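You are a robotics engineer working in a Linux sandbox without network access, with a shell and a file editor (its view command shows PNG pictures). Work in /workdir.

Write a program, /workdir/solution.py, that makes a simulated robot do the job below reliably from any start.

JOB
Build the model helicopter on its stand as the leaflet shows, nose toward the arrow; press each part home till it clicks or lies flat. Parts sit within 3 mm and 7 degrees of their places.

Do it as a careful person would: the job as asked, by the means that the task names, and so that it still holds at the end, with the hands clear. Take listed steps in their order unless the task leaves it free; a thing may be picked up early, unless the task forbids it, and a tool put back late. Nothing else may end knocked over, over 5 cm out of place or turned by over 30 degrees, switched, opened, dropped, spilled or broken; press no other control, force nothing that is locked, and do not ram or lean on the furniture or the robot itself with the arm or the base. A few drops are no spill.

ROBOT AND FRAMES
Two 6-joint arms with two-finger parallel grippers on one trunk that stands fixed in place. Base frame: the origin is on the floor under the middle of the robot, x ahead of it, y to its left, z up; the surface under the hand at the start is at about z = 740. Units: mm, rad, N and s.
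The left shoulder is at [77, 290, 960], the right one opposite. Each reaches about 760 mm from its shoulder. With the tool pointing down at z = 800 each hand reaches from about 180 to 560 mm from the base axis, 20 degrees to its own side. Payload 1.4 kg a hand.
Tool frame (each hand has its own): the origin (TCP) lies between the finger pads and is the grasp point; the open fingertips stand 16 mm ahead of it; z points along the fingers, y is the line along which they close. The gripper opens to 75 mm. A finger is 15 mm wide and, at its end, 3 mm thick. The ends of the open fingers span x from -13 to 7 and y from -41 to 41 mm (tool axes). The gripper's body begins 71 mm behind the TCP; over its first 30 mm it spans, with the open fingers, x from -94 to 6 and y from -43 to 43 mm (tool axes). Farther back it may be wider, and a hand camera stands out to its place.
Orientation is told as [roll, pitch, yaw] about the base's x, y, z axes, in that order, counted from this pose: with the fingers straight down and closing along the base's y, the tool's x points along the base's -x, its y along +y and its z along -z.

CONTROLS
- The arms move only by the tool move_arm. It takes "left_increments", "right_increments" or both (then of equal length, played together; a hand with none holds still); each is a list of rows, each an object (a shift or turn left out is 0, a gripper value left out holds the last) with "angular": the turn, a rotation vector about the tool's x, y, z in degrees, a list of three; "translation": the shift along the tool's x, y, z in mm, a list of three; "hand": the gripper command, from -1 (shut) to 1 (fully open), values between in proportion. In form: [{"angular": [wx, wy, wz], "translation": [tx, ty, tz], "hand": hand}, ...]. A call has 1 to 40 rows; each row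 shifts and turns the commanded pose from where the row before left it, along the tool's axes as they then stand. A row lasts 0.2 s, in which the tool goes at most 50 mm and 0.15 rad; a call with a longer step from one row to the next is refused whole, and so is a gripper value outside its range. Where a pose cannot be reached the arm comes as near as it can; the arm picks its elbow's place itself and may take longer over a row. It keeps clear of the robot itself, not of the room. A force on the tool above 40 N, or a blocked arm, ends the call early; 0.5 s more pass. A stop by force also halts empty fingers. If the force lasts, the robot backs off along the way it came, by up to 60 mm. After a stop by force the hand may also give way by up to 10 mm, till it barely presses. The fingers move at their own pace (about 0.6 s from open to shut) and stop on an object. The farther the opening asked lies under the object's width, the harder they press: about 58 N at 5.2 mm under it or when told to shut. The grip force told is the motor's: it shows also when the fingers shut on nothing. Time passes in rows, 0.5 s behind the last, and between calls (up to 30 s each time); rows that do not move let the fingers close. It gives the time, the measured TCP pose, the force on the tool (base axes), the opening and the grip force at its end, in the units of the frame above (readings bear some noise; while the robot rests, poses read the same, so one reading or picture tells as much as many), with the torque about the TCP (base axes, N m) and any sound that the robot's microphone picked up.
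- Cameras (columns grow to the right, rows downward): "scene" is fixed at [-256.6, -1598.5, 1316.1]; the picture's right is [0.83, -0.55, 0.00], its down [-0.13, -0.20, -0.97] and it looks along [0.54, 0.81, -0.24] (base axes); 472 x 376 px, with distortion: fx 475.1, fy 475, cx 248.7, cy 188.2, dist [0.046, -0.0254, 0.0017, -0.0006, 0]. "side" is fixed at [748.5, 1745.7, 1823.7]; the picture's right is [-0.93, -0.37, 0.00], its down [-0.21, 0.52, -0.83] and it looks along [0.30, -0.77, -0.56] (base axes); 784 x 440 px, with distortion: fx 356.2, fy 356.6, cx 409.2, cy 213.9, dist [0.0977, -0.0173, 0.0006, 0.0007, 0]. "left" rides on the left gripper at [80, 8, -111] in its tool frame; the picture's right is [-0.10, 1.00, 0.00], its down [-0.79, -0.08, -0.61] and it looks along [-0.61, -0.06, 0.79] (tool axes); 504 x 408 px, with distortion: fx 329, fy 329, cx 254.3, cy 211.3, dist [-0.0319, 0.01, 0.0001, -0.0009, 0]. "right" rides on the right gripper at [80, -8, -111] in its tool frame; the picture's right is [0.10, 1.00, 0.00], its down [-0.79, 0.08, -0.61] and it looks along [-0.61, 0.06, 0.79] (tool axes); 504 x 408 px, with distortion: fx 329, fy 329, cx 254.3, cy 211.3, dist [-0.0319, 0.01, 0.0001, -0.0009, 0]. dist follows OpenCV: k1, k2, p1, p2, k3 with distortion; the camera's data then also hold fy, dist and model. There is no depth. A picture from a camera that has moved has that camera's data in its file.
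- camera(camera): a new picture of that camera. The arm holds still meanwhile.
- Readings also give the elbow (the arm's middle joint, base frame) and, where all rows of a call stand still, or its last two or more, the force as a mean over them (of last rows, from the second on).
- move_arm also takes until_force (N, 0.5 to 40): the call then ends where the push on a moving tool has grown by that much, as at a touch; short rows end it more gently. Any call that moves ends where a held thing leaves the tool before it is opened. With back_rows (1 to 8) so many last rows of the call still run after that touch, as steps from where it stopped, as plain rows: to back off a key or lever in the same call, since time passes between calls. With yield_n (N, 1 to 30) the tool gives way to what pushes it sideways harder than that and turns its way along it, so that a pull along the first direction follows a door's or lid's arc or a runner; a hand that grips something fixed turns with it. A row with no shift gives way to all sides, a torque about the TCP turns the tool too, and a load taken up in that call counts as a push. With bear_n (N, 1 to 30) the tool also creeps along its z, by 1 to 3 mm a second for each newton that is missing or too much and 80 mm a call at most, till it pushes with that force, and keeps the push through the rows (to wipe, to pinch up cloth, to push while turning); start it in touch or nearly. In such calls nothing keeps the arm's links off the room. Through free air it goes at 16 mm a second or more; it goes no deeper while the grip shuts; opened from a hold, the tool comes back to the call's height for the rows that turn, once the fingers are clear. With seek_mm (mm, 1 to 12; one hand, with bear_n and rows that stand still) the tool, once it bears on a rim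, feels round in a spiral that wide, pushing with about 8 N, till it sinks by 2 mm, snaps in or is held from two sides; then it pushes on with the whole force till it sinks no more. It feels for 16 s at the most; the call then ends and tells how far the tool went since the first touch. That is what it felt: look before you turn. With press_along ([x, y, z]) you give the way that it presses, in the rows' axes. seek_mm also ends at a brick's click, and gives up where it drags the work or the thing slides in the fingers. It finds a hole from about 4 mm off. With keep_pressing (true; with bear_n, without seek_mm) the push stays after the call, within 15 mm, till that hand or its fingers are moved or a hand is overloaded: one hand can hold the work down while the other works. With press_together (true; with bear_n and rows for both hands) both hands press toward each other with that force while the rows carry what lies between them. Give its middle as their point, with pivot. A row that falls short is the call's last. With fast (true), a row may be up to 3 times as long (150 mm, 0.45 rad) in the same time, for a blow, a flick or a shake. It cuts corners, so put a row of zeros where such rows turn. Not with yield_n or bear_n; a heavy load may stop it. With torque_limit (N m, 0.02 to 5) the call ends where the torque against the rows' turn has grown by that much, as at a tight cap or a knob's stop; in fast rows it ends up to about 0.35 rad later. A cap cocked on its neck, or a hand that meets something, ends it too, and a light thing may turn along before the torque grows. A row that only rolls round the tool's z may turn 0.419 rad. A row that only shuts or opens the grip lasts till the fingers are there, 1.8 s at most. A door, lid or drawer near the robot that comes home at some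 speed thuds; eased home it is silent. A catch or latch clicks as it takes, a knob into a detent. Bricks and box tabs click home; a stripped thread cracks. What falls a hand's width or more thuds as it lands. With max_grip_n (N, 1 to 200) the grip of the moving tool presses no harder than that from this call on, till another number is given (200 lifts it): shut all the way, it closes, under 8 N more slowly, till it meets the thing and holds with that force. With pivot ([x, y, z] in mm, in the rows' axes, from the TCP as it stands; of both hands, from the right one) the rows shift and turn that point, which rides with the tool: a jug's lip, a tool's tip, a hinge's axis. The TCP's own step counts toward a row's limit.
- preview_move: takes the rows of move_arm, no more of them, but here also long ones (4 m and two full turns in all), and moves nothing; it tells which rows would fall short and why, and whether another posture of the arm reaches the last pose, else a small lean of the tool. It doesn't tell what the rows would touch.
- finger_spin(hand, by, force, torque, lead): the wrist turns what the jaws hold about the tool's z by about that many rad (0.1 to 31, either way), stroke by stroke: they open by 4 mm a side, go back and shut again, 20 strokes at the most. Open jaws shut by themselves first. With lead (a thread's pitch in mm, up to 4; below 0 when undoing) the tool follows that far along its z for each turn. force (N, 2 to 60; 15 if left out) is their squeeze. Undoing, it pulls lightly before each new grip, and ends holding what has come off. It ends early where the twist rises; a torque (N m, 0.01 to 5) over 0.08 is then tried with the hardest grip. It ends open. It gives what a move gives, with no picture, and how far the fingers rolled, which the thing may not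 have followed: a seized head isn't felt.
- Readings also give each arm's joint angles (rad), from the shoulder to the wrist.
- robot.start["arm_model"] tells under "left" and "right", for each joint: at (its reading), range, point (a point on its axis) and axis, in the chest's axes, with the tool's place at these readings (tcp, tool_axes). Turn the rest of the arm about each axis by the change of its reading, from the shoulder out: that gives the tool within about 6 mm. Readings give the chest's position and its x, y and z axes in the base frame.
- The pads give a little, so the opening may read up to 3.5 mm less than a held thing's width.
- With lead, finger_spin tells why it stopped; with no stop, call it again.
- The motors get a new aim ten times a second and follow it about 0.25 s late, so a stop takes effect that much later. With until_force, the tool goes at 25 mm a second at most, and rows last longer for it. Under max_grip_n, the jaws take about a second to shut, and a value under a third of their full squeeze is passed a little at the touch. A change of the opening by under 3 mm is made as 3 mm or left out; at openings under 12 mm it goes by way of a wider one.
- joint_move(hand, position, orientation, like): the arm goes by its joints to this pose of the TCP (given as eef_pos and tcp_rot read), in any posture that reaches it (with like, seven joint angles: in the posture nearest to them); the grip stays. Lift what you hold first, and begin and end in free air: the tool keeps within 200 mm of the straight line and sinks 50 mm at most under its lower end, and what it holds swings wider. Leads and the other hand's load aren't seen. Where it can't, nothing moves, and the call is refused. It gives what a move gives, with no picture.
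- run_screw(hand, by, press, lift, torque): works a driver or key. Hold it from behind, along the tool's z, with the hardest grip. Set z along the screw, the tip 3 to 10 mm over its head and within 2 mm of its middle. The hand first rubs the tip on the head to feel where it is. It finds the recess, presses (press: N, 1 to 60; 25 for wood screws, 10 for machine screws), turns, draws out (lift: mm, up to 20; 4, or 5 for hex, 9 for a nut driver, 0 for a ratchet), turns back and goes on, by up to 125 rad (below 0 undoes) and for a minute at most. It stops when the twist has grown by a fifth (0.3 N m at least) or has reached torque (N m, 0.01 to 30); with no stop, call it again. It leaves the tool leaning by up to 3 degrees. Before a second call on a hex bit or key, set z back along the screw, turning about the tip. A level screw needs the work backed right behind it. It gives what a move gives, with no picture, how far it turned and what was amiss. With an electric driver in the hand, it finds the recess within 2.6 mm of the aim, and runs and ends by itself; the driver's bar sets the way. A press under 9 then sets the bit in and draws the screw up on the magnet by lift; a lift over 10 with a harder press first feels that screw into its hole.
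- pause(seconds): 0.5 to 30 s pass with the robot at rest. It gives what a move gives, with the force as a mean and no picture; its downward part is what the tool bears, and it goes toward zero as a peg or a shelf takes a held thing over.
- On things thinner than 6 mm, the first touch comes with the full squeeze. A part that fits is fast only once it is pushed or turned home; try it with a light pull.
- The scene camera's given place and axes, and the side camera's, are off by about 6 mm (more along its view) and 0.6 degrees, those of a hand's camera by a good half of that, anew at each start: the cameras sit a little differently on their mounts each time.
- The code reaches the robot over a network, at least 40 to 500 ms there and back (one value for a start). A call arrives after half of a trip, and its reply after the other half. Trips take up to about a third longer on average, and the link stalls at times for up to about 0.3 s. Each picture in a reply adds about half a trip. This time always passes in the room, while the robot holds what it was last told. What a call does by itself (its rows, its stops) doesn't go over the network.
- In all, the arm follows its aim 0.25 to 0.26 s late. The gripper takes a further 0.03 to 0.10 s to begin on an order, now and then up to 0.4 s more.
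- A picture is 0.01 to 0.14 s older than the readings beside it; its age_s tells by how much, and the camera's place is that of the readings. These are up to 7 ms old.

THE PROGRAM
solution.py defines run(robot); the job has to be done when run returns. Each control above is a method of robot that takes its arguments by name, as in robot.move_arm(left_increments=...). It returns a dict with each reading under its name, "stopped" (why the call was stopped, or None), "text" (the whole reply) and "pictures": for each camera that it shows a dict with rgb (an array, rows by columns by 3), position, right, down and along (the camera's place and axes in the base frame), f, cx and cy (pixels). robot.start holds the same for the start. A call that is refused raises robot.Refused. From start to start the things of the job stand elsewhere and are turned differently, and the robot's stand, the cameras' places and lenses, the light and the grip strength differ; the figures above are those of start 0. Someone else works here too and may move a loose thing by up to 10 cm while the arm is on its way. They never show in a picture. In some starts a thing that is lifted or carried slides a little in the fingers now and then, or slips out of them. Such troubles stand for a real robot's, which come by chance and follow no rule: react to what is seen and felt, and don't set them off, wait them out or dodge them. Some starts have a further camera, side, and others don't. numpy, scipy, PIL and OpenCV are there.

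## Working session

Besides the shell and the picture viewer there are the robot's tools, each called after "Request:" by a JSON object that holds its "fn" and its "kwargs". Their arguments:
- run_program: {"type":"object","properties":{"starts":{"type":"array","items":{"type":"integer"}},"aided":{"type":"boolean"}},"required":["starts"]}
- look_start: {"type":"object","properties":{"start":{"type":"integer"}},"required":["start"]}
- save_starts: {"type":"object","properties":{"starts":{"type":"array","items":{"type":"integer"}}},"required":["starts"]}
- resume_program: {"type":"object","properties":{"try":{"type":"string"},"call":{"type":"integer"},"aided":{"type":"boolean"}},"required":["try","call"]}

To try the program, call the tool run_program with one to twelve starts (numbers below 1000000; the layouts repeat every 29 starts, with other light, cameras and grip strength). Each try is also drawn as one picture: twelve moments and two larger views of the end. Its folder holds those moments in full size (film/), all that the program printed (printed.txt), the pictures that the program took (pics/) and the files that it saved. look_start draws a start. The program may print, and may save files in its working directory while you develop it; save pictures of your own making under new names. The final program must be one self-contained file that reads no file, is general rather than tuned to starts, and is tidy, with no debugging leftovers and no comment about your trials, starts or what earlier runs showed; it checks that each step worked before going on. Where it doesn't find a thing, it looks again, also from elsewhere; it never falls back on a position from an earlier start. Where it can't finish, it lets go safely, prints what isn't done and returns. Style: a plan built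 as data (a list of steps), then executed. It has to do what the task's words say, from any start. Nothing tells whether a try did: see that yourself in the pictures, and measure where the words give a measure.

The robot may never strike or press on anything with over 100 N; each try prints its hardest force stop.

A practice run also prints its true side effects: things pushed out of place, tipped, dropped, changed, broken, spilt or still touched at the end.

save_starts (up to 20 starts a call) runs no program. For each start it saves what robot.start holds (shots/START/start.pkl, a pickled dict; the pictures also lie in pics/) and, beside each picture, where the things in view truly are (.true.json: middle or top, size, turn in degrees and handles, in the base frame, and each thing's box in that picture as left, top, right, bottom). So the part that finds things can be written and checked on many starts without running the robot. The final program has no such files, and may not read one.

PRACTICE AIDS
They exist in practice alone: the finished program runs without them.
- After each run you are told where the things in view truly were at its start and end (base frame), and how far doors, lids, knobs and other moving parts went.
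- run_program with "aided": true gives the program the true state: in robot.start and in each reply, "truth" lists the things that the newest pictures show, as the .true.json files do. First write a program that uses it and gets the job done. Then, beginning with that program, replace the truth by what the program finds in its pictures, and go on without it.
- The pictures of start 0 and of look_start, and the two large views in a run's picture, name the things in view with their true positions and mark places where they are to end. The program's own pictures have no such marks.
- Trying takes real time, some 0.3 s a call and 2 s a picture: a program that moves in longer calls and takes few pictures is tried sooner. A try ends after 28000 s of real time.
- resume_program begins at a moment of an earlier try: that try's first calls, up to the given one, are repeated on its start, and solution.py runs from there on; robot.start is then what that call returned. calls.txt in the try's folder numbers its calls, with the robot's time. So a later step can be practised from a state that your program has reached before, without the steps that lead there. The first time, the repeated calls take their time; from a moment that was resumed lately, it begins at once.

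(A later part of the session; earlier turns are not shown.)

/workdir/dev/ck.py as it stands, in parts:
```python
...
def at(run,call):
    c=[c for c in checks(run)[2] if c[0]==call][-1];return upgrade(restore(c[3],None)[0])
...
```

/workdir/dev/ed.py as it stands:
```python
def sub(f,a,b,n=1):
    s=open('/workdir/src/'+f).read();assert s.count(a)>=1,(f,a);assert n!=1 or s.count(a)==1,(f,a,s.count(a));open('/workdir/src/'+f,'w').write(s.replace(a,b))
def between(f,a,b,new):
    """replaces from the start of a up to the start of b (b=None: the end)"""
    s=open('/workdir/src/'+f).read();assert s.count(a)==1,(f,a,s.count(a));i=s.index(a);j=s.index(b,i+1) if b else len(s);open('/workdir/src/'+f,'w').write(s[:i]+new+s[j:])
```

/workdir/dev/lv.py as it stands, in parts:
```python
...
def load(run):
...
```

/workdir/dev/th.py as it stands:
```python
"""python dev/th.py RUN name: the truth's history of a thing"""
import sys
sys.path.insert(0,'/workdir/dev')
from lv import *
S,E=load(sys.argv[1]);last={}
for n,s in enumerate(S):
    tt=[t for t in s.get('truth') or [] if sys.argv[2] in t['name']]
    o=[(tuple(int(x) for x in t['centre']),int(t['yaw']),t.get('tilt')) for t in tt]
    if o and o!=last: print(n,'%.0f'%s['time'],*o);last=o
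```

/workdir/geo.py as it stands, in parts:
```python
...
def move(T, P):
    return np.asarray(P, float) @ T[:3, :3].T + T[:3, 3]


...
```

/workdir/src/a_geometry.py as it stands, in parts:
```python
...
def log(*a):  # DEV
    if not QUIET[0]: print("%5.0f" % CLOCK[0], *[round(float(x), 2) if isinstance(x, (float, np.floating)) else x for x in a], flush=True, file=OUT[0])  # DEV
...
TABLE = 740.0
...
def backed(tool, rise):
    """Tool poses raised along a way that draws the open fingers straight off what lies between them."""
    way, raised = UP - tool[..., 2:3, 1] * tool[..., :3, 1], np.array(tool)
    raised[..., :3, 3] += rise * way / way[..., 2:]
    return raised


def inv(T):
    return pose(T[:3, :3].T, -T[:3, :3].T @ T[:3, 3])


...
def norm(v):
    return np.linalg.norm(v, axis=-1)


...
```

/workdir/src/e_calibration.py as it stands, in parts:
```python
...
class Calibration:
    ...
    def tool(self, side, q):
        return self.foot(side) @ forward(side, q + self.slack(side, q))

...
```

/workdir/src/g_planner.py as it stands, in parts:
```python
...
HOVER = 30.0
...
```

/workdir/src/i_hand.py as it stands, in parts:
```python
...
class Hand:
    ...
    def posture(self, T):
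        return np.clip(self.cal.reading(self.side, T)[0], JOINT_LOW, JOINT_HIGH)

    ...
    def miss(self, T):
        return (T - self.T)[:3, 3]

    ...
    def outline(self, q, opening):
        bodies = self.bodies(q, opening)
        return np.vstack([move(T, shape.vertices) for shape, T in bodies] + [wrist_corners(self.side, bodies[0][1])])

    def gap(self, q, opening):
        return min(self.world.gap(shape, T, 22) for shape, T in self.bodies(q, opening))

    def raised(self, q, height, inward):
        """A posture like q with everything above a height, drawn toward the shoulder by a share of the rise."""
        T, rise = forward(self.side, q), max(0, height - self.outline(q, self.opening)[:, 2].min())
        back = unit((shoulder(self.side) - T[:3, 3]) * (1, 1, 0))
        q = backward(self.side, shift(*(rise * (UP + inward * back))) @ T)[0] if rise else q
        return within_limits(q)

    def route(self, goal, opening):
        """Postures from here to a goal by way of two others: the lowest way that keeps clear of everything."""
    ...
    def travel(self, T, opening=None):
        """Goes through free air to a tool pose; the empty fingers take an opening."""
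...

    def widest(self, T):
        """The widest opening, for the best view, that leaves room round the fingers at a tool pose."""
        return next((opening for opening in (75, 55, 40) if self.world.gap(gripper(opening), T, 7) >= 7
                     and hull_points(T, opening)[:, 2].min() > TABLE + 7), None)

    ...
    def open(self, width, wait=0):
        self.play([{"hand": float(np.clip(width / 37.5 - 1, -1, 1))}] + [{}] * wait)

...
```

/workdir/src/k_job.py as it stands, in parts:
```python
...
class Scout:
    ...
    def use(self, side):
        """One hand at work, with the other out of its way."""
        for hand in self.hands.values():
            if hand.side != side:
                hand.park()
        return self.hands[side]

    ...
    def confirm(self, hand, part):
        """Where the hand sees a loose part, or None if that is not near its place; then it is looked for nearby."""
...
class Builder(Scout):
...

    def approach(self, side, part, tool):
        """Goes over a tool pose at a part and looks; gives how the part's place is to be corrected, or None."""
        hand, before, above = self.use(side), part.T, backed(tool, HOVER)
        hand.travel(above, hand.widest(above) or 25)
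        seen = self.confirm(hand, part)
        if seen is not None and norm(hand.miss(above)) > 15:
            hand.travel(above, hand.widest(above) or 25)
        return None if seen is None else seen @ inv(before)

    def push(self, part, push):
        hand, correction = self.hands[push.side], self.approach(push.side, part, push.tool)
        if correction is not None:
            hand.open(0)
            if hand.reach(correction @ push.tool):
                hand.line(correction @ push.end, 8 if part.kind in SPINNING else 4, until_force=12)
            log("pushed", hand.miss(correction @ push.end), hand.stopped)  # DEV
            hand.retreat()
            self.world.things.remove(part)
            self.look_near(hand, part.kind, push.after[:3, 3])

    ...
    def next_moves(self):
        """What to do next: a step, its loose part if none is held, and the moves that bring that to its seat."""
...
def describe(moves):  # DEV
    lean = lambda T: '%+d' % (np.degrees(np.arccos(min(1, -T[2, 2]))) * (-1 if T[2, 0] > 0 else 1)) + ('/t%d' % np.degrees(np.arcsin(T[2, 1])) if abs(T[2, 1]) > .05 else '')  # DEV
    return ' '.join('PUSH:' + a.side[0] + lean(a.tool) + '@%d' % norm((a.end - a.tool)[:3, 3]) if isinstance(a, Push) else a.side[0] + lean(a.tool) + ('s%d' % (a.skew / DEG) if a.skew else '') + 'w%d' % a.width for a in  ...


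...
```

```bash
cd /workdir && cat src/h_sight.py; cat build.py; cat dev/plantest.py
```

```text
from g_planner import *
# ---------------------------------------------------------------- seeing the things

GOOD_FIT = 0.4


@cache
def hand_outline(opening):
    housing = box(-100, 8, -48 - opening / 2, 48 + opening / 2, -80, -44)
    return Shape(both_fingers(FINGER, opening) + [(housing, "dark")], 99)


def on_table(thing, turn, travel):
    """Covariance for a thing that may have turned and slid on the table."""
    return thing.freedom() @ np.diag([turn * DEG, travel, travel]) ** 2 @ thing.freedom().T


def better(narrow, wide, lead):
    """Of two fits, the one from the wider search only if it is clearly better."""
    return wide if wide.quality > narrow.quality + lead else narrow


def fit_turned(picture, kind, T, cov, screens, span):
    """The best fit; for a part that spins, of guesses that are turned by up to so many degrees."""
    if kind not in SPINNING:
        return Fit(picture, kind.shape, T, cov, screens)
    fits = {turn: Fit(picture, kind.shape, T @ pose(rz(turn * DEG)), cov + spread([0, 0, 2.5], 0), screens)
            for turn in range(-span, span + 1, 6)}
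    most = max(fit.seen for fit in fits.values()) + 1
    return fits[max(fits, key=lambda turn: fits[turn].quality * (fits[turn].seen / most) ** 0.3 - 0.03 * abs(turn) / span)]


class Held:
    """A step's part in a hand; grip is the tool's pose in the part's frame, doubt the covariance of the part's pose."""

    def __init__(self, step, pick, grip, doubt, width):
        self.step, self.kind, self.side, self.fits = step, step.kind, pick.side, pick.fits
        self.origin, self.planned = pick.part, pick.grip
        self.grip, self.taken, self.doubt, self.width = grip, grip, doubt, width
        self.tries, self.stand_checked = 0, False


class Sight:
    """Finds and measures the world's things in pictures."""

    def __init__(self, world):
        self.world, self.cal = world, world.cal

    def hand(self, picture):
        return hand_outline(round(picture.opening)), inv(self.cal.mount(picture.side))

    def screens(self, picture, shape, T, ignore):
        """What may stand between the camera and a shape at pose T: the hand, its load and other things."""
        view, middle = inv(self.cal.camera(picture)), move(T, shape.middle)
        found = [(*self.hand(picture), 0.7)]
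        others = [(thing.kind.shape, view @ thing.T) for thing in self.world.things if thing not in ignore]
        if picture.held and picture.held not in ignore:
            others.append((picture.held.kind.shape, found[0][1] @ inv(picture.held.grip)))
        for other, place in others:
            there = move(place, other.middle)
            if norm(unit(there) - unit(middle)) < other.radius / norm(there) + shape.radius / norm(middle) + 0.05:
                found.append((other, place, 0.0))
        return found

    def hidden(self, picture):
        """The pixels that the hand and the known things take up."""
        T, view = inv(self.cal.mount(picture.side)), inv(self.cal.camera(picture))
        load = [(picture.held.kind.shape, T @ inv(picture.held.grip))] if picture.held else []
        mask = picture.covered([(fingers(round(picture.opening)), T)] + load, 3)
        mask |= picture.covered([(thing.kind.shape, view @ thing.T) for thing in self.world.things], 3)
        mask[int(picture.project(move(T, [5, 0, -46]))[1]):] = True
        return mask

    def learn_mount(self, picture):
        """Places the camera on its hand by the outline of the empty fingers."""
        T, cov = self.cal.expect(picture, None)
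        housing = Shape(hand_outline(round(picture.opening)).pieces[-1:], 99)
        fit = Fit(picture, fingers(round(picture.opening, 1)), T, cov, [(housing, T, 0)], outline_only=True)
        if fit.quality > 0.5:
            self.cal.add(picture, None, fit)
            self.cal.solve()

    def fit(self, picture, thing, doubt):
        T, cov = self.cal.expect(picture, thing)
        return Fit(picture, thing.kind.shape, T, cov + doubt, self.screens(picture, thing.kind.shape, T, [thing]))

    def shows(self, picture, thing):
        """Whether enough of a thing's place lies open to the camera to tell if it is there."""
        return self.fit(picture, thing, 0).seen > 18

    def measure(self, picture, thing):
        """Refines a resting thing's place and the calibration; gives the fit if the thing is where it was thought."""
        fit = self.fit(picture, thing, 0 if thing.column else on_table(thing, 3, 2))
        record("measure", picture, thing.kind, fit)  # DEV
        if fit.quality > GOOD_FIT and fit.seen > 12:
            self.cal.add(picture, thing, fit)
            self.cal.solve()
            return fit

    def locate(self, picture, thing):
        """Where this picture shows a resting thing, for the hand that took it; None if it is not near its place."""
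        wide = self.fit(picture, thing, spread(1, 2) + on_table(thing, 4, 3))
        fit = self.measure(picture, thing)
        if wide.quality > max(0.5, fit.quality + 0.15 if fit else 0) and wide.seen > 12:
            log("wide", fit and fit.quality, wide.quality)  # DEV
            record("wide", picture, thing.kind, wide)  # DEV
            fit = wide
        return fit and self.cal.camera(picture) @ fit.T

    def measure_grip(self, picture, step, part, pick):
        """How a part that still rests in its place sits between the shut fingers, or None if it does not."""
        if abs(picture.opening - pick.width + 1) > 3.5 + 25 * abs(pick.skew):
            return None
        mount, resting, shape = self.cal.mount(pick.side), Landmark(pick.part), part.kind.shape
        T, cov = self.cal.expect(picture, resting)
        in_jaws = carry(pick.grip, spread([1.5, 4, 1.5], [2.5, 0.4, 2.5])) + on_table(resting, 20 * abs(pick.skew), 0)
        cov += on_table(resting, 1.5 + 200 * abs(pick.skew), 1.5) + spread(40 * abs(pick.tool[2, 1]) / pick.width, 0.3)
        T, cov = fuse(inv(pick.grip @ mount), in_jaws, T, cov)
        screens = self.screens(picture, shape, T, [part])
        fits = Fit(picture, shape, T, cov, screens), fit_turned(picture, part.kind, T, cov + on_table(resting, 3, 2.5), screens, 18)
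        fit = better(*fits, 0.1)
        record("grip", picture, part.kind, fit)  # DEV
        log("grip", untwist(inv(pick.grip) @ inv(mount @ fit.T)) / ([DEG] * 3 + [1] * 3), "q", fit.quality, int(fit.seen), [round(f.quality, 2) for f in fits])  # DEV
        return Held(step, pick, inv(mount @ fit.T), fit.cov, picture.opening)

    def follow_grip(self, picture, held):
        """Brings a held part's place in the hand up to date; weak signs of a slide count only after a failed try."""
        shape, mount = held.kind.shape, self.cal.mount(held.side)
        T = inv(held.taken @ mount)
        screens = self.screens(picture, shape, T, [held])
        creep = spread([0.3, 0.7, 0.3], [0.3, 0.1, 0.3])
        slip = spread([1.5, 6, 3] if shape.radius > 25 else 2, [3, 0.3, 3])
        firm = Fit(picture, shape, T, held.doubt + carry(held.grip, creep) + spread([0, 0, held.kind in SPINNING], 0), screens)
        slid = fit_turned(picture, held.kind, T, held.doubt + carry(held.grip, slip), screens, 12)
        log("   held q", firm.quality, slid.quality, int(firm.seen), untwist(inv(held.taken) @ inv(mount @ slid.T)) / ([DEG] * 3 + [1] * 3))  # DEV
        record("before", picture, None, held.kind.name, held.taken, held.doubt, held.grip, mount, screens and None)  # DEV
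        if slid.quality > 1.4 * firm.quality + 0.03:
            firm, held.taken, held.doubt = slid, inv(mount @ slid.T), slid.cov
            log("slid")  # DEV
        fit = better(firm, slid, 0.04) if held.tries == 1 else firm
        record("held", picture, held.kind, fit)  # DEV
        held.grip = inv(mount @ fit.T)

    def fit_model(self, picture):
        """The fit of the stand with what is on it; follows the stand if it has slid a little."""
        stand, shape = self.world.stand, model_after(self.world.done()).shape
        T, cov = self.cal.expect(picture, stand)
        screens = self.screens(picture, shape, T, [part for part in self.world.model() if part.kind not in SPINNING])
        fit = Fit(picture, shape, T, cov + on_table(stand, 1.5, 2.5), screens)
        record("model", picture, model_after(self.world.done()), fit)  # DEV
        log("   model", untwist(inv(T) @ fit.T) / ([DEG] * 3 + [1] * 3), "q", fit.quality, int(fit.seen))  # DEV
        slide = stand.freedom().T @ untwist(inv(T) @ fit.T)
        if fit.quality > GOOD_FIT and (abs(slide[0]) > 1.5 * DEG or norm(slide[1:]) > 3):
            log("stand moved")  # DEV
            self.world.set_stand(Thing(STAND, stand.T @ twist(stand.freedom() @ slide)))
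            self.cal.add(picture, self.world.stand, fit)
            self.cal.solve()
        return fit

    def fit_part(self, picture, model, part, play, span=6, height=0):
        """The fit of one part of the model, starting from that of the whole."""
        place = lifted(inv(self.world.stand.T) @ part.T, height)
        T, cov = model.T @ place, carry(inv(place), model.cov) + play
        fit = fit_turned(picture, part.kind, T, cov, self.screens(picture, part.kind.shape, T, [part]), span)
        record("locate", picture, part.kind, fit)  # DEV
        log("   locate", part.kind.name, untwist(inv(T) @ fit.T) / ([DEG] * 3 + [1] * 3), "q", fit.quality, int(fit.seen))  # DEV
        return fit

    def seat(self, picture, model, step):
        """Where this picture shows a step's seat, for the hand that took it."""
        host = next(part for part in self.world.model() if part.kind is step.host)
        return self.cal.camera(picture) @ self.fit_part(picture, model, host, spread([0.4, 0.4, 1], [0.7, 0.7, 0.5])).T @ step.seat

    def misplacement(self, picture, part):
        """How far the picture shows a fitted part off its place, as a twist; None if it does not show it there."""
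        model = self.fit_model(picture)
        for heights, span, tilt in (([0], 6, 2), (np.arange(0, part.step.entry + 4, 7), 90, 4)):
            fit = max((self.fit_part(picture, model, part, spread([tilt, tilt, 3], [2, 2, 3]), span, height) for height in heights),
                      key=lambda fit: fit.quality * (fit.seen > 12))
            offset = part.kind.offset(model.T @ part.place, fit.T)
            log("RESULT", part.kind.name, offset / ([DEG] * 3 + [1] * 3), "q %.2f %.2f" % (model.quality, fit.quality))  # DEV
            if fit.quality > 0.55 and fit.seen > 12 and norm(offset[3:5]) < 5:
                return offset

    def judge(self, kind, T, finders):
        """A guess refined in the pictures that show it best, and how well all pictures bear it out."""
        thing, qualities = Thing(kind, T), []
        views = sorted(((finder.shown(kind.shape, T) / norm(finder.camera[:3, 3] - T[:3, 3]), i)
                        for i, finder in enumerate(finders)), reverse=True)
        finders = [finders[i] for share, i in views if share > 0.55 * views[0][0]]
        for finder, doubt in zip(finders, (on_table(thing, 400 / kind.shape.radius, 3), on_table(thing, 2, 1))):
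            fit = self.fit(finder.picture, thing, doubt)
            seen = untwist(inv(thing.T) @ finder.camera @ fit.T)
            thing.T = thing.T @ twist(thing.freedom() @ thing.freedom().T @ seen)
            qualities.append(fit.quality)
        if not finders:
            return 0.0, thing, []
        colour = np.mean([finder.agreement(kind.shape, thing.T) for finder in finders])
        record("judge", finders[0].picture, kind, thing.T[:3, 3], colour, qualities)  # DEV
        refuted = sum(other.kind is kind and kind.alike(other.T, thing.T) for other in self.world.illusions)
        return colour * np.mean(qualities) * (1 - 0.1 / len(finders)) * 0.7 ** refuted, thing, [finder.picture for finder in finders]

    def find(self, kinds, pictures, near=None, within=np.inf, tumbled=False, least=0.25):
        """Looks for one more thing of one of these kinds, and adds it to the world if it is there."""
        finders = [Finder(picture, self.cal.camera(picture), self.hidden(picture)) for picture in pictures]
        searches = [(kind, kind.rests, 1.0) for kind in kinds]
        searches += [(kind, kind.any_rests[len(kind.rests):], 0.85) for kind in kinds if tumbled]
        judged = []
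        for kind, rests, odds in searches:
            guesses = [guess for finder in finders for guess in finder.find(kind.shape, rests, near, within)]
            guesses.sort(key=lambda guess: -guess[0])
            distinct = []
            for score, T in guesses:
                if score > max(0.3, guesses[0][0] - 0.3) and not any(kind.alike(T, other) for other in distinct):
                    distinct.append(T)
            judged += [(odds * score, *rest) for score, *rest in (self.judge(kind, T, finders) for T in distinct[:7])]
        score, thing, views = max(judged, key=lambda j: j[0], default=(0, None, None))
        log("find", thing and thing.kind.name, " ".join("%.2f" % j[0] for j in judged), thing and thing.T[:3, 3])  # DEV
        if score < least:
            return None
        for picture in views[:2]:
            self.measure(picture, thing)
        if thing.kind is BLOCK_WITH_SHAFT:
            self.world.things.append(Thing(BLOCK, thing.T))
            thing = Thing(SHAFT, thing.T @ IN_BLOCK, sunk=24)
        self.world.things.append(thing)
        return thing

    def find_model(self, pictures):
        """Looks for the stand with all that is on it; tells whether it is there."""
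        world, things = self.world, self.world.things
        world.things = [thing for thing in things if thing not in world.model()]
        found = self.find([model_after(world.done())], pictures)
        world.things = things
        if found:
            world.set_stand(found)
        return bool(found)

    def map_ground(self, pictures, smallest):
        """Marks patches of ground over some size that no picture shows as bare table or as one of the known things."""
        bare = GRID[..., 0] < 230
        cells = np.dstack([GRID, np.full(GRID.shape[:2], TABLE)])
        for picture in pictures:
            view = inv(self.cal.camera(picture))
            known = picture.covered([(thing.kind.shape, view @ thing.T) for thing in self.world.things], 4)
            free = np.maximum(picture.colour_maps()[0] / 255, known) * (known | ~self.hidden(picture))
            seen = move(view, cells)
            uv = picture.project(seen)
            bare |= (sample(cv2.medianBlur(free.astype(np.float32), 5), uv) > 0.4) & picture.inside(uv) & (seen[..., 2] > 0)
        for size, operation in ((5, cv2.MORPH_OPEN), (round(smallest / CELL), cv2.MORPH_CLOSE)):
            bare = cv2.morphologyEx(bare.astype(np.uint8), operation, np.ones((size, size), np.uint8)) > 0
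        self.world.room = CELL * (ndimage.distance_transform_edt(bare) - ndimage.distance_transform_edt(~bare))
"""python build.py [final] [extra.py]: concatenates src/*.py into solution.py"""
import glob,sys,re
final='final' in sys.argv;out=[]
for f in sorted(glob.glob('/workdir/src/[a-z]_*.py')):
    L=[l for l in open(f).read().split('\n') if not re.match(r'from [a-z]_\w+ import \*',l) and not(final and l.rstrip().endswith('# DEV'))]
    out.append('\n'.join(L).strip('\n'))
s='\n\n\n'.join(out)+'\n'
s=re.sub(r'\n{4,}','\n\n\n',s)
for a in sys.argv[1:]:
    if a.endswith('.py'): s+='\n'+open(a).read()
    elif a.startswith('@'):
        import pickle,base64
        run,call=a[1:].split(':');C=pickle.load(open((glob.glob('/workdir/runs/%s/log.pkl'%run)+glob.glob('/workdir/runs/%s*/log.pkl'%run))[0],'rb'))[2]
        c=[c for c in C if c[0]==int(call)][-1];print(c[:3]);s+='RESUME=%r\n'%base64.b64encode(c[3])
    elif '=' in a: s+=a+'\n'
compile(s,'s','exec');open('/workdir/solution.py','w').write(s);print(len(s.split('\n')),'lines')
import sys,json,glob,time
sys.path.insert(0,'/workdir/src')
from k_job import *
np.set_printoptions(precision=1,suppress=True,linewidth=220)
K={'building stand':STAND,'flight battery':BATTERY,'swashplate':SWASHPLATE,'lower rotor':LOWER_ROTOR,'upper rotor':UPPER_ROTOR,'rotor spacer':SPACER,'landing gear':GEAR,'helicopter frame':FRAME,'main shaft':SHAFT,'tail boom':TAIL,'shaft block':BLOCK,'motor':MOTOR,'receiver':RECEIVER,'canopy':CANOPY,'flybar':FLYBAR}
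def truth_pose(t,alt=0):
    k=K[t['name']];rest=k.rests[0][0]
    if k is TAIL and t['tilt']: rest=k.rests[1+alt][0]
    if k is SHAFT and not t['tilt']: rest=lifted(IN_BLOCK,TABLE)
    if k is MOTOR and not t['tilt']: rest=k.rests[1][0]
    T=placed(0,0,t['yaw']*DEG,rest);T[:2,3]+=np.array(t['centre'][:2])-move(T,k.shape.middle)[:2];return k,T
def layout(s):
    th={}
    for f in glob.glob(f'/workdir/shots/{s}/pics/*.true.json'):
        for t in json.load(open(f))['things']: th[t['name'],tuple(t['centre'])]=t
    w=World();w.things=[Thing(*truth_pose(t,s%2)) for t in th.values() if t['name'] in K]
    w.set_stand([t for t in w.things if t.kind is STAND][0]);return w
def lean(T): return '%+d'%(np.degrees(np.arccos(-T[2,2]))*(-1 if T[2,0]>0 else 1))+('/t%d'%np.degrees(np.arcsin(T[2,1])) if abs(T[2,1])>.05 else '')
def desc(p): return ' '.join('SW:'+a.side[0]+lean(a.tool)+'@%d'%norm((a.end-a.tool)[:3,3]) if isinstance(a,Push) else a.side[0]+lean(a.tool)+('s%d'%(a.skew/DEG) if a.skew else '')+('b' if not a.fits else '') for a in p)
def do(w,part,moves):
    w.things.remove(part);T=moves[0].after if isinstance(moves[0],Push) else moves[1].station.T
    w.things.append(Thing(part.kind,T))
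if __name__=='__main__':
  for s in (map(int,sys.argv[1:]) if sys.argv[1:] else range(29)):
    w=layout(s);out=[];t0=time.time();b=Builder.__new__(Builder);b.world=w;b.early_moves_left={st:4 for st in PLAN}
    for i,st in enumerate(PLAN):
        while (e:=min(b.early_moves(),key=lambda a:a[0],default=None)):
            e=(e[2],e[3],e[1]);b.early_moves_left[e[0]]-=1
            out.append('[%d:%s %.0f %s]'%(i,e[1].kind.name[:5],e[1].later,desc(e[2])));do(w,*e[1:])
        c=w.loose(st.kind)
        if c:
            (cost,p),part=min(((Planner(w,st,x).solve(),x) for x in c),key=lambda a:a[0][0])
            if cost>(12 if st.kind not in(MOTOR,SHAFT,TAIL) else 16): out.append('%s %.0f(%s)'%(st.kind.name[:5],cost,desc(p)))
            w.things.remove(part)
        else: out.append(st.kind.name[:5]+'?')
        w.build(st)
    print(s,'%ds'%(time.time()-t0),'; '.join(out),flush=True)
```

```bash
cd /workdir && python dev/sm.py 031_start23 "main shaft" | head -40; python dev/th.py 031_start23 shaft | head -20
```

```text
##### 031_start23
614/285 main shaft r+29/t-28w5 r+9w5 l+50w5 l-54w5: THUD {not there} {find main shaft 0.05 0.06 0.02 0.03 0.07 0.05 0.10 0.05 0.05 0.05 0.04 [181 -408.7 742.1]} {find main shaft 0.03 0.05 0.06 0.03 0.07 0.05 0.11 0.06 0.05 0.05 0.05 [181.3 -410.8 742.1} {find main shaft 0.03 0.05 0.06 0.01 0.04 0.05 0.11 0.02 0.05 0.02 0.05 [181.3 -410.8 742.1} {search main shaft} {find main shaft 0.08 0.00 0.11 0.10 0.08 0.08 0.14 0
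0 9 ((200, -306, 756), 158, 105)
7 46 ((200, -306, 756), 158, 105) ((572, -280, 755), -90, 0)
18 116 ((200, -306, 756), 158, 105)
21 136 ((200, -306, 756), 158, 105) ((572, -280, 755), -90, 0)
24 188 ((200, -306, 756), 158, 105)
26 212 ((200, -306, 756), 158, 105) ((572, -280, 755), -90, 0)
29 258 ((200, -306, 756), 158, 105)
31 274 ((200, -306, 756), 158, 105) ((572, -280, 755), -90, 0)
49 551 ((200, -306, 756), 158, 105)
54 637 ((-151, -331, 27), -120, 85) ((572, -280, 755), -90, 0)
55 637 ((-195, -322, 38), -178, 47) ((572, -280, 755), -90, 0)
63 682 ((-195, -322, 38), -178, 47)
82 855 ((-195, -322, 38), -178, 47) ((572, -280, 755), -90, 0)
99 982 ((-195, -322, 38), -178, 47)
108 1063 ((-195, -322, 38), -178, 47) ((572, -280, 755), -90, 0)
109 1075 ((-195, -322, 38), -178, 47)
118 1148 ((-195, -322, 38), -178, 47) ((572, -280, 755), -90, 0)
135 1263 ((-195, -322, 38), -178, 47)
154 1420 ((-195, -322, 38), -178, 47) ((572, -280, 755), -90, 0)
171 1528 ((-195, -322, 38), -178, 47)
```

```bash
cd /workdir && grep -n "== main shaft" -A14 runs/031_start23/log.txt | head -40; sed -n 280,296p runs/031_start23/calls.txt | cut -c1-260; ls runs/031_start23
```

```text
157:  614 == main shaft r+29/t-28w5 r+9w5 l+50w5 l-54w5
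158-  637    > heard: thud
159-  637 not there
160-  637 find main shaft 0.05 0.06 0.02 0.03 0.07 0.05 0.10 0.05 0.05 0.05 0.04 [ 181.  -408.7  742.1]
161-  637 find main shaft 0.03 0.05 0.06 0.03 0.07 0.05 0.11 0.06 0.05 0.05 0.05 [ 181.3 -410.8  742.1]
162-  644 find main shaft 0.03 0.05 0.06 0.03 0.07 0.05 0.11 0.06 0.05 0.05 0.05 [ 181.3 -410.8  742.1]
163-  654 find main shaft 0.03 0.05 0.06 0.01 0.04 0.05 0.11 0.02 0.05 0.02 0.05 [ 181.3 -410.8  742.1]
164-  654 CHECK 294
165-  654 search main shaft
166-  682 find main shaft 0.08 0.00 0.11 0.10 0.08 0.08 0.14 0.04 0.07 0.07 0.09 0.05 0.04 0.04 [ 441.7 -700.   770.3]
167-  718 find main shaft 0.08 0.00 0.09 0.07 0.14 0.08 0.11 0.04 0.07 0.03 0.03 0.07 0.12 0.12 [658.  113.7 770.3]
168-  746 find main shaft 0.05 0.05 0.07 0.04 0.06 0.05 0.02 0.05 0.04 0.04 0.07 0.05 [150.3 251.2 740. ]
169-  770 find main shaft 0.12 0.05 0.08 0.09 0.14 0.07 0.09 0.07 0.09 0.11 0.08 0.09 [651.9  52.4 770.3]
170-  784 find main shaft 0.09 0.07 0.07 0.08 0.05 0.09 0.10 0.04 0.01 0.09 0.03 0.07 0.07 0.00 [ 615.6 -140.9  770.3]
171-  796 find main shaft 0.03 0.07 0.07 0.04 0.06 0.07 0.07 0.08 0.06 0.05 0.07 0.03 0.02 0.07 [625.3 461.8 742.1]
280 608.5 s move_arm
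281 610.5 s move_arm
282 611.6 s move_arm
283 613.4 s move_arm
284 614.5 s move_arm
285 614.8 s camera
286 629.7 s move_arm
287 637.1 s move_arm
288 637.4 s camera
289 638.2 s camera
290 643.8 s move_arm
291 644.0 s camera
292 653.4 s move_arm
293 654.4 s move_arm
294 654.6 s camera
295 662.1 s move_arm
296 662.4 s camera
calls.txt
film
film.png
log.pkl
log.txt
pics
printed.txt
rgb000.pkl
rgb050.pkl
rgb100.pkl
rgb150.pkl
rgb200.pkl
solution.py
```

```bash
cd /workdir && cat src/z_dev.py; cat dev/ck.py; cat dev/sm.py
```

```text
from k_job import *  # DEV
STEPS, RESUME, CHECKS, CALLS = 14, None, [], [0]  # DEV
import io, base64, zlib  # DEV
class Counter:  # DEV
    def __init__(self, robot): self.r, self.start, self.Refused = robot, robot.start, robot.Refused  # DEV
    def __getattr__(self, name):  # DEV
        def call(**a):  # DEV
            CALLS[0] += 1  # DEV
            reply = getattr(self.r, name)(**a); self.truth = reply.get("truth")  # DEV
            return reply  # DEV
        return call  # DEV
def checkpoint(builder):  # DEV
    names = {id(k): n for n, k in globals().items() if isinstance(k, Kind) or n in ("Builder", "World", "Calibration", "Thing", "Landmark", "Sight", "Hand", "Held", "Fitted")}; names.update({id(s): i for i, s in enumerate(PLAN)})  # DEV
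    class P(pickle.Pickler):  # DEV
        def persistent_id(self, o): return "robot" if isinstance(o, Counter) else names.get(id(o))  # DEV
    builder.__dict__.pop("survey", None); f = io.BytesIO(); P(f).dump((builder, CALLS[0], CLOCK[0]))  # DEV
    CHECKS.append((CALLS[0], len(builder.world.fitted), bool(builder.holder()), zlib.compress(f.getvalue()))); log("CHECK", CALLS[0])  # DEV
def restore(blob, robot):  # DEV
    class U(pickle.Unpickler):  # DEV
        def persistent_load(self, n): return robot if n == "robot" else PLAN[n] if isinstance(n, int) else globals()[n]  # DEV
    return U(io.BytesIO(zlib.decompress(blob))).load()  # DEV
def begin(robot):  # DEV
    OUT[0] = open("log.txt", "w")  # DEV
    if not RESUME: return Builder(robot)  # DEV
    builder, CALLS[0], CLOCK[0] = restore(base64.b64decode(RESUME), robot); builder.survey = lambda: None  # DEV
    return upgrade(builder)  # DEV
def upgrade(b):  # DEV
    for k, v in dict(dice=np.random.default_rng(0), sought_in_vain=set(), unchecked=[]).items(): b.__dict__.setdefault(k, v)  # DEV
    b.world.__dict__.setdefault("blocked", [])  # DEV
    for p, s in zip(b.world.fitted, PLAN): p.__dict__.setdefault("step", s)  # DEV
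    return b  # DEV
def finish():  # DEV
    pickle.dump((SHOTS, EVENTS, CHECKS), open("log.pkl", "wb")); print("%d MB, cpu %.0f, time %.0f, calls %d, pictures %d" % (__import__("resource").getrusage(0).ru_maxrss // 1024, time.process_time(), CLOCK[0], CALLS[0], len(SHOTS)))  # DEV
"""helpers to open checkpoints offline"""
import sys,glob
sys.path.insert(0,'/workdir/src');sys.path.insert(0,'/workdir/dev')
from z_dev import *
import z_dev
def checks(run): return pickle.load(open((glob.glob('/workdir/runs/%s/log.pkl'%run)+glob.glob('/workdir/runs/%s*/log.pkl'%run))[0],'rb'))
def at(run,call):
    c=[c for c in checks(run)[2] if c[0]==call][-1];return upgrade(restore(c[3],None)[0])
def pic(s,held=None): return Picture(s['data'],s['side'],s['opening'],s['table'],held)
"""python dev/sm.py RUNPREFIX [from-kind]: one line per move"""
import sys,glob,re
for f in sorted(glob.glob('/workdir/runs/%s*/log.txt'%sys.argv[1])):
    print('#####',f.split('/')[-2]);out=[];legs=0;on=len(sys.argv)<3
    def add(s):
        if out: out[-1]+=' '+s
    for l in open(f):
        t,l=l[:5].strip(),re.sub(r'\s+',' ',l[6:].strip()).replace('[ ','[').replace(' ]',']').replace('-0. ','0 ').replace('. ',' ').replace('.]',']')
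        h=re.search(r' h (\S+)',l)
        if l.startswith('leg'): legs+=1;continue
        if legs: add('L%d'%legs);legs=0
        if l.startswith('CHECK'): ck=l[6:]
        elif l.startswith('=='): on=on or sys.argv[2] in l;out.append('%s/%s %s:'%(t,ck,l[3:])) if on else 0
        elif l.startswith('land'):
            if out: out[-1]=re.sub(r' \|\S+$','',out[-1])
            add('|%.0f'%float(h[1]))
        elif l.startswith('slide'):
            if out: out[-1]=re.sub(r' s[-\d]+$','',out[-1])
            add('s%.0f'%float(h[1]))
        elif l.startswith('press'): last=l.split()[1]
        elif l.startswith('relaxed'): add('P%s h%.1f'%(last,float(h[1])))
        elif l.startswith('> heard'): add(l[9:].upper())
        elif l.startswith('RESULT'): add('R'+l[l.index('['):])
        elif l.startswith('grip'): add('q'+l.split(' q ')[1].split()[0])
        elif l.startswith('held q'): hq=l
        elif l.startswith('slid'): add('SLID('+hq[7:]+')')
        elif l.startswith('down'):
            if 'None' not in l or abs(float(l.split(']')[0].split()[-1]))>5: add(l[:70])
        elif l.startswith(('model','locate','shut','set down','moving','low')): pass
        elif out: (add('{'+l[:90]+'}') if not out[-1].endswith(l[:90]+'}') else 0)
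        elif on and not l.startswith('find'): print(t,l[:100])
    print('\n'.join(o[:420] for o in out))
```

```bash
cd /workdir && cat > dev/t23.py <<'E'
import sys;sys.path.insert(0,'/workdir/dev')
from ck import *
np.set_printoptions(precision=1,suppress=True,linewidth=200)
b=at('031_start23',285)
step,part,moves=b.next_moves()
print(part.T[:3,3],move(part.T,part.kind.shape.middle),part.T[:3,2],describe(moves))
p=moves[0];h=b.hands[p.side];above=backed(p.tool,HOVER);op=h.widest(above) or 25
print('tool',p.tool[:3,3],p.tool[:3,2],'op',op,'now',h.opening,h.T[:3,3],h.parked)
for q in h.route(h.posture(above),h.opening):
    T=h.cal.tool(h.side,q);print(T[:3,3],'gap %.1f'%h.gap(q,h.opening),'low %.1f'%(h.outline(q,h.opening)[:,2].min()-TABLE))
E
OMP_NUM_THREADS=1 python dev/t23.py
```

```text
[ 230.7 -258.2  770.3] [ 207.1 -304.2  756.5] [-0.4 -0.9 -0.3] r+29/t-28w5 r+9w5 l+50w5 l-54w5
tool [ 211.1 -301.3  761.7] [-0.5  0.  -0.9] op 75 now 74.9 [ 207.4 -419.4  995.7] True
[ 207.4 -419.4  995.7] gap 22.0 low 237.9
[ 209.5 -412.7  991.2] gap 22.0 low 233.3
[ 211.4 -406.   987. ] gap 22.0 low 229.1
[ 213.2 -399.4  982.8] gap 22.0 low 225.2
[ 214.9 -393.   978.7] gap 22.0 low 221.7
[ 216.4 -386.6  974.7] gap 22.0 low 218.3
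[ 217.8 -380.4  970.8] gap 22.0 low 214.4
[ 219.1 -374.3  966.9] gap 22.0 low 209.6
[ 220.2 -368.3  963.1] gap 22.0 low 204.6
[ 221.1 -362.6  959.2] gap 22.0 low 199.7
[ 221.8 -356.9  955.4] gap 22.0 low 194.6
[ 222.4 -351.5  951.5] gap 22.0 low 189.5
[ 222.8 -346.3  947.7] gap 22.0 low 184.4
[ 223.  -341.3  943.8] gap 22.0 low 179.3
[ 223.  -336.5  939.8] gap 22.0 low 174.1
[ 222.8 -331.9  935.9] gap 22.0 low 169.0
[ 222.4 -327.5  931.9] gap 22.0 low 163.9
[ 221.7 -323.4  928. ] gap 22.0 low 158.9
[ 220.8 -319.6  924. ] gap 22.0 low 153.9
[ 219.7 -316.   920. ] gap 22.0 low 148.8
[ 218.4 -312.6  916. ] gap 22.0 low 143.7
[ 216.8 -309.6  912. ] gap 22.0 low 138.8
[ 215.  -306.8  908.1] gap 22.0 low 134.1
[ 219.4 -307.4  893.3] gap 22.0 low 119.4
[ 222.9 -307.9  878.5] gap 22.0 low 104.6
[ 225.6 -308.1  863.7] gap 22.0 low 89.8
[ 227.4 -308.2  849. ] gap 22.0 low 75.0
[ 228.4 -308.   834.4] gap 22.0 low 60.4
[ 228.7 -307.7  819.9] gap 22.0 low 46.0
[ 228.1 -307.2  805.7] gap 15.7 low 31.7
[ 226.8 -306.6  791.7] gap 16.3 low 17.7
```

```bash
cd /workdir && grep -c "" runs/03[01]*/log.txt | tr '\n' ' '; echo; grep -n "stand?\|stand moved\|not there\|hidden\|wide " runs/03[01]*/log.txt | sed 's/runs\///; s/\/log.txt//' | awk '{printf "%s; ", $0} END {print ""}' | cut -c1-3000; cat dev/th.py
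```

```text
runs/030_start10/log.txt:5 runs/030_start12/log.txt:526 runs/030_start13/log.txt:7 runs/030_start15/log.txt:379 runs/030_start17/log.txt:404 runs/030_start18/log.txt:7 runs/030_start19/log.txt:472 runs/030_start20/log.txt:364 runs/030_start21/log.txt:400 runs/030_start22/log.txt:6 runs/030_start23/log.txt:2 runs/030_start9/log.txt:2 runs/031_start10/log.txt:389 runs/031_start13/log.txt:394 runs/031_start18/log.txt:408 runs/031_start22/log.txt:154 runs/031_start23/log.txt:248 runs/031_start24/log.txt:410 runs/031_start25/log.txt:499 runs/031_start26/log.txt:379 runs/031_start27/log.txt:298 runs/031_start9/log.txt:397 
030_start12:55:  484 wide None 0.74; 030_start12:58:  501 wide None 0.79; 030_start12:61:  514 not there; 030_start12:68:  572 wide None 0.67; 030_start12:258: 1543 not there; 030_start12:262: 1560 not there; 030_start12:320: 1826 not there; 030_start12:496: 3054 not there; 030_start17:41:  208 wide None 0.85; 030_start17:77:  324 stand moved; 030_start17:156:  586 stand moved; 030_start17:168:  635 stand moved; 030_start17:216:  816 not there; 030_start17:385: 1605 wide 0.41 0.74; 030_start19:26:  214 stand moved; 030_start19:70:  404 stand moved; 030_start19:146:  726 not there; 030_start19:150:  732 not there; 030_start19:166:  819 not there; 030_start19:172:  831 not there; 030_start19:192:  934 not there; 030_start19:247: 1169 not there; 030_start19:376: 1674 wide 0.51 0.72; 031_start10:351: 1233 stand moved; 031_start23:159:  637 not there; 031_start24:97:  606 wide None 0.55; 031_start24:113:  653 stand moved; 031_start24:261: 1196 stand moved; 031_start24:291: 1319 stand moved; 031_start25:382: 1184 stand moved; 031_start25:394: 1225 stand moved; 031_start26:61:  301 not there; 031_start26:72:  358 not there; 031_start26:177:  773 not there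; 031_start27:267: 1067 not there; 031_start27:288: 1231 not there; 031_start9:21:  208 not there; 031_start9:325: 1447 stand moved; 
"""python dev/th.py RUN name: the truth's history of a thing"""
import sys
sys.path.insert(0,'/workdir/dev')
from lv import *
S,E=load(sys.argv[1]);last={}
for n,s in enumerate(S):
    tt=[t for t in s.get('truth') or [] if sys.argv[2] in t['name']]
    o=[(tuple(int(x) for x in t['centre']),int(t['yaw']),t.get('tilt')) for t in tt]
    if o and o!=last: print(n,'%.0f'%s['time'],*o);last=o
```

```bash
cd /workdir && cat > dev/jumps.py <<'E'
"""python dev/jumps.py RUNPREFIX: things that changed their place on the table without having been the part at work"""
import sys,glob,pickle,re
import numpy as np
for f in sorted(glob.glob('/workdir/runs/%s*/log.pkl'%sys.argv[1])):
    S=pickle.load(open(f,'rb'))[0];last={};out=[]
    acts=[(float(l[:5]),l[9:].strip()) for l in open(f.replace('log.pkl','log.txt')) if l[6:8]=='==']
    for n,s in enumerate(S):
        seen={}
        for t in s.get('truth') or []: seen.setdefault(t['name'],[]).append(t)
        for name,tt in seen.items():
            if name=='motor': continue
            t=tt[0];c=np.array(t['centre'])
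            if name in last:
                c0,t0,y0=last[name]
                if np.linalg.norm(c-c0)>8 and c[2]<772 and c0[2]<772 and abs(c[2]-c0[2])<1.5:
                    doing=[a for tm,a in acts if tm<=s['time']]
                    out.append('%s %.0f-%.0f d%.0f yaw%+.0f (%s)'%(name,t0,s['time'],np.linalg.norm(c-c0),t['yaw']-y0,doing[-1][:32] if doing else 'survey'))
            last[name]=(c,s['time'],t['yaw'])
    print(f.split('/')[-2],'; '.join(out))
E
OMP_NUM_THREADS=1 PYTHONPATH=src:dev python dev/jumps.py 03 2>&1 | cut -c1-700
```

```text
030_start12 flybar 212-230 d17 yaw+21 (landing gear l+0w29 l+0w29); upper rotor 342-366 d11 yaw+76 (upper rotor PUSH:l+54/t53@114 r+); upper rotor 514-526 d11 yaw-5 (upper rotor r+45w20 r+45w20 l-10); lower rotor 2213-2240 d26 yaw+49 (lower rotor PUSH:l+29/t-29@91 l+); upper rotor 2516-2522 d60 yaw+6 (upper rotor l-9w16)
030_start15 lower rotor 1203-1226 d34 yaw+45 (lower rotor PUSH:l-25/t-24@117 l)
030_start17 canopy 803-816 d60 yaw-11 (canopy l+10w46 l+10w46); lower rotor 1163-1192 d54 yaw+61 (lower rotor l+29w17 l+29w17)
030_start19 receiver 273-302 d12 yaw-15 (upper rotor PUSH:r+45/t44@143 r+); main shaft 1153-1169 d22 yaw+3 (main shaft r+49/t28w5 r-65w5); lower rotor 1674-1701 d30 yaw+48 (lower rotor l+45w17 l+45w17 r-19)
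030_start20 lower rotor 1364-1393 d62 yaw+52 (lower rotor PUSH:l+35/t-34@146 l)
030_start21 
031_start10 
031_start13 
031_start18 
031_start22 receiver 561-565 d22 yaw+164 (receiver)
031_start23 
031_start24 
031_start25 lower rotor 1276-1294 d56 yaw+46 (lower rotor PUSH:l+25/t24@110 l+)
031_start26 
031_start27 lower rotor 1018-1038 d25 yaw+51 (lower rotor l+40w20 l+40w20 r+4w)
031_start9 upper rotor 155-208 d63 yaw+0 (upper rotor PUSH:r+25/t24@117 r+)
```

```bash
cd /workdir && cp -r src old/src_031b && python - <<'E'
import sys;sys.path.insert(0,'dev');from ed import *
between('k_job.py','    def approach(','    def push(','''    def approach(self, side, part, tool):
        """Goes over a tool pose at a part, looking from high and then from low; gives how its place is to be corrected, or None."""
        hand, before, above = self.use(side), part.T, backed(tool, HOVER)
        for place in hand.stages(above):
            hand.travel(place, hand.widest(above) or 25)
            seen = self.confirm(hand, part)
            if seen is None:
                return None
        if norm(hand.miss(above)) > 15:
            hand.travel(above, hand.widest(above) or 25)
        return seen @ inv(before)

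''')
sub('i_hand.py','''    def widest(self, T):''','''    def stages(self, T):
        """The poses on the way down to a tool pose: first one at which the hand is above all loose parts, if there is room."""
        q = self.raised(self.posture(T), TABLE + 58, 0.1)
        high = self.cal.tool(self.side, q)
        return [high, T] if high[2, 3] > T[2, 3] + 12 and self.gap(q, self.widest(T) or 25) > 8 else [T]

    def widest(self, T):''')
E
cat dev/ed.py; sed -n '/def approach/,/def push/p' src/k_job.py; python build.py @031_start23:285 STEPS=7
```

```text
def sub(f,a,b,n=1):
    s=open('/workdir/src/'+f).read();assert s.count(a)>=1,(f,a);assert n!=1 or s.count(a)==1,(f,a,s.count(a));open('/workdir/src/'+f,'w').write(s.replace(a,b))
def between(f,a,b,new):
    """replaces from the start of a up to the start of b (b=None: the end)"""
    s=open('/workdir/src/'+f).read();assert s.count(a)==1,(f,a,s.count(a));i=s.index(a);j=s.index(b,i+1) if b else len(s);open('/workdir/src/'+f,'w').write(s[:i]+new+s[j:])
    def approach(self, side, part, tool):
        """Goes over a tool pose at a part, looking from high and then from low; gives how its place is to be corrected, or None."""
        hand, before, above = self.use(side), part.T, backed(tool, HOVER)
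        for place in hand.stages(above):
            hand.travel(place, hand.widest(above) or 25)
            seen = self.confirm(hand, part)
            if seen is None:
                return None
        if norm(hand.miss(above)) > 15:
            hand.travel(above, hand.widest(above) or 25)
        return seen @ inv(before)

    def push(self, part, push):
(285, 6, False)
2311 lines
```

Request:
{"fn": "resume_program", "kwargs": {"try": "031_start23", "call": 285, "aided": true}}

```text
start 23: the program ran to its end; ended at 2071 s after 433 calls; force stops 0; side effects: mh shaft on the floor; picture: runs/032_start23/film.png
truly, at the start (base frame, mm): building stand middle [475.0, -10.0, 749.0], turned -90.0 degrees; flight battery middle [351.0, 182.0, 749.0], turned -22.0 degrees; swashplate middle [266.0, -30.0, 746.0], turned 20.0 degrees; lower rotor middle [627.0, 125.0, 747.0], turned -90.0 degrees; rotor spacer middle [374.0, -128.0, 749.0], turned -127.0 degrees; upper rotor middle [655.0, -203.0, 747.0], turned -81.0 degrees; landing gear middle [458.0, 184.0, 757.0], turned -69.0 degrees; helicopter frame middle [574.0, 178.0, 758.0], turned -90.0 degrees; motor middle [479.0, -311.0, 749.0], turned 130.0 degrees; motor middle [370.0, 79.0, 749.0], turned -82.0 degrees; main shaft middle [200.0, -306.0, 756.0], turned 158.0 degrees; receiver middle [419.0, -229.0, 749.0], turned -174.0 degrees; tail boom middle [509.0, -155.0, 760.0], turned -96.0 degrees; canopy middle [405.0, 305.0, 761.0], turned 8.0 degrees; flybar middle [584.0, -102.0, 749.0], turned -95.0 degrees; dust cover middle [265.0, -750.0, 779.0], turned -90.0 degrees
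truly, at the end (base frame, mm): building stand middle [475.0, -10.0, 749.0], turned -90.0 degrees; flight battery middle [476.0, 64.0, 797.0], turned -91.0 degrees; swashplate middle [266.0, -30.0, 746.0], turned 20.0 degrees; lower rotor middle [627.0, 125.0, 747.0], turned -90.0 degrees; upper rotor middle [655.0, -203.0, 747.0], turned -81.0 degrees; landing gear middle [475.0, -10.0, 769.0], turned -90.0 degrees; helicopter frame middle [475.0, -5.0, 798.0], turned -91.0 degrees; motor middle [476.0, 19.0, 806.0], turned 148.0 degrees; motor middle [474.0, -39.0, 806.0], turned -75.0 degrees; main shaft middle [-195.0, -322.0, 38.0], turned -178.0 degrees; receiver middle [474.0, -70.0, 797.0], turned -92.0 degrees; tail boom middle [509.0, -155.0, 760.0], turned -96.0 degrees; canopy middle [405.0, 305.0, 761.0], turned 8.0 degrees; flybar middle [584.0, -102.0, 749.0], turned -95.0 degrees; dust cover middle [265.0, -750.0, 779.0], turned -90.0 degrees
Stopped: the main shaft is nowhere to be seen
Not done: fit the main shaft; fit the canopy; fit the tail boom; fit the swashplate; fit the lower rotor; fit the spacer; fit the upper rotor; fit the flybar
244 MB, cpu 185, time 2071, calls 718, pictures 184
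```

```bash
cd /workdir && head -12 runs/032_start23/log.txt | cut -c1-200; python dev/th.py 032_start23 "main shaft" | head -5; sed -n 283,294p runs/032_start23/calls.txt; python dev/lv.py 032_start23 list | tail -n +1 | sed -n 1,3p; cat dev/lv.py | head -40
```

```text
  614 CHECK 285
  614 == main shaft r+29/t-28w5 r+9w5 l+50w5 l-54w5
  635    > heard: thud
  635 not there
  635 find main shaft 0.08 0.07 0.07 0.04 0.08 0.04 0.08 0.07 0.07 0.04 0.02 0.05 0.02 [ 155.1 -452.4  770.3]
  635 find main shaft 0.07 0.08 0.07 0.07 0.07 0.08 0.04 0.04 0.06 0.02 0.05 0.04 [ 151.3 -348.1  770.3]
  640 find main shaft 0.07 0.08 0.07 0.07 0.07 0.08 0.00 0.04 0.04 0.06 0.00 0.00 0.00 0.02 [ 151.3 -348.1  770.3]
  651 find main shaft 0.07 0.08 0.07 0.07 0.06 0.07 0.00 0.04 0.04 0.06 0.00 0.00 0.00 0.02 [ 155.7 -453.9  770.3]
  651 CHECK 294
  651 search main shaft
  680 find main shaft 0.08 0.10 0.15 0.00 0.09 0.00 0.12 0.04 0.05 0.07 0.10 0.09 0.18 0.04 [ 446.3 -735.2  742.1]
  716 find main shaft 0.08 0.07 0.18 0.15 0.00 0.14 0.09 0.04 0.05 0.03 0.16 0.11 0.13 0.06 [655.7 456.5 770.3]
0 635 ((-25, -362, 44), -153, 64)
1 635 ((-195, -322, 38), -178, 47)
283 613.4 s move_arm
284 614.5 s move_arm
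285 614.8 s camera
286 629.1 s move_arm
287 635.0 s move_arm
288 635.2 s camera
289 636.3 s camera
290 640.5 s move_arm
291 640.7 s camera
292 650.4 s move_arm
293 651.3 s move_arm
294 651.5 s camera
0 635 r measure:main shaft:0.02
1 635 r 
2 640 r 
"""python dev/lv.py RUN [list] | RUN n1 n2 a-b ... [z=zoom] [raw] [c=cols]: montage of the program's pictures with fits -> v/a.png"""
import sys,pickle
sys.path.insert(0,'/workdir/src')
from h_sight import *
import c_parts
KINDS={k.name:k for k in vars(c_parts).values() if isinstance(k,Kind)}
KINDS.update({n:m for i in range(15) for m in [model_after(tuple(PLAN[:i]))] for n in ('model%d'%i,'model_%d'%len(m.shape.pieces))})
def load(run):
    import glob
    f=(glob.glob('/workdir/runs/%s/log.pkl'%run)+glob.glob('/workdir/runs/%s*/log.pkl'%run))[0]
    S,E=pickle.load(open(f,'rb'))[:2]
    def chunks(g):
        with open(g,'rb') as h:
            while h.peek(1): yield from pickle.load(h)
    for s,rgb in zip(S,[r for g in sorted(glob.glob(f[:-7]+'rgb*.pkl')) for r in chunks(g)]): s['data']['rgb']=rgb
    return S,E
def pic(s):
    return Picture(s['data'],s['side'],s['opening'],s['table'])
def draw(img,p,shape,T,col,z,o=(0,0)):
    k=visible_edges(p,shape,T)
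    for u,v in ((p.project(move(T,shape.point[k]))+.5-o)*z-.5):
        cv2.circle(img,(int(round(u)),int(round(v))),1 if z>1.5 else 0,col,-1)
if __name__=='__main__':
    S,E=load(sys.argv[1]);args=sys.argv[2:]
    if not args or args==['list']:
        for i,s in enumerate(S):
            ev=[e for e in E if e[1]==i and e[0] not in('judge','before')]
            print(i,'%.0f'%s['time'],s['side'][0],' '.join('%s:%s:%.2f'%(e[0],e[2],e[3][0][1]) for e in ev))
        sys.exit()
    z=float(next((a[2:] for a in args if a.startswith('z=')),1));raw='raw' in args;cols=int(next((a[2:] for a in args if a.startswith('c=')),3))
    out=next((a[2:] for a in args if a.startswith('o=')),'a')
    ns=[]
    for a in args:
        if a[0].isdigit(): ns+=list(range(int(a.split('-')[0]),int(a.split('-')[-1])+1))
    tiles=[]
    for n in ns:
        s=S[n];p=pic(s);img=np.clip(p.rgb,0,255).astype(np.uint8)
        if 'bright' in args: img=(255*(img/255.)**0.6).astype(np.uint8)
        ev=[e for e in E if e[1]==n and e[0]!='judge' and e[2]];o=np.zeros(2)
        H,W=img.shape[:2]
```

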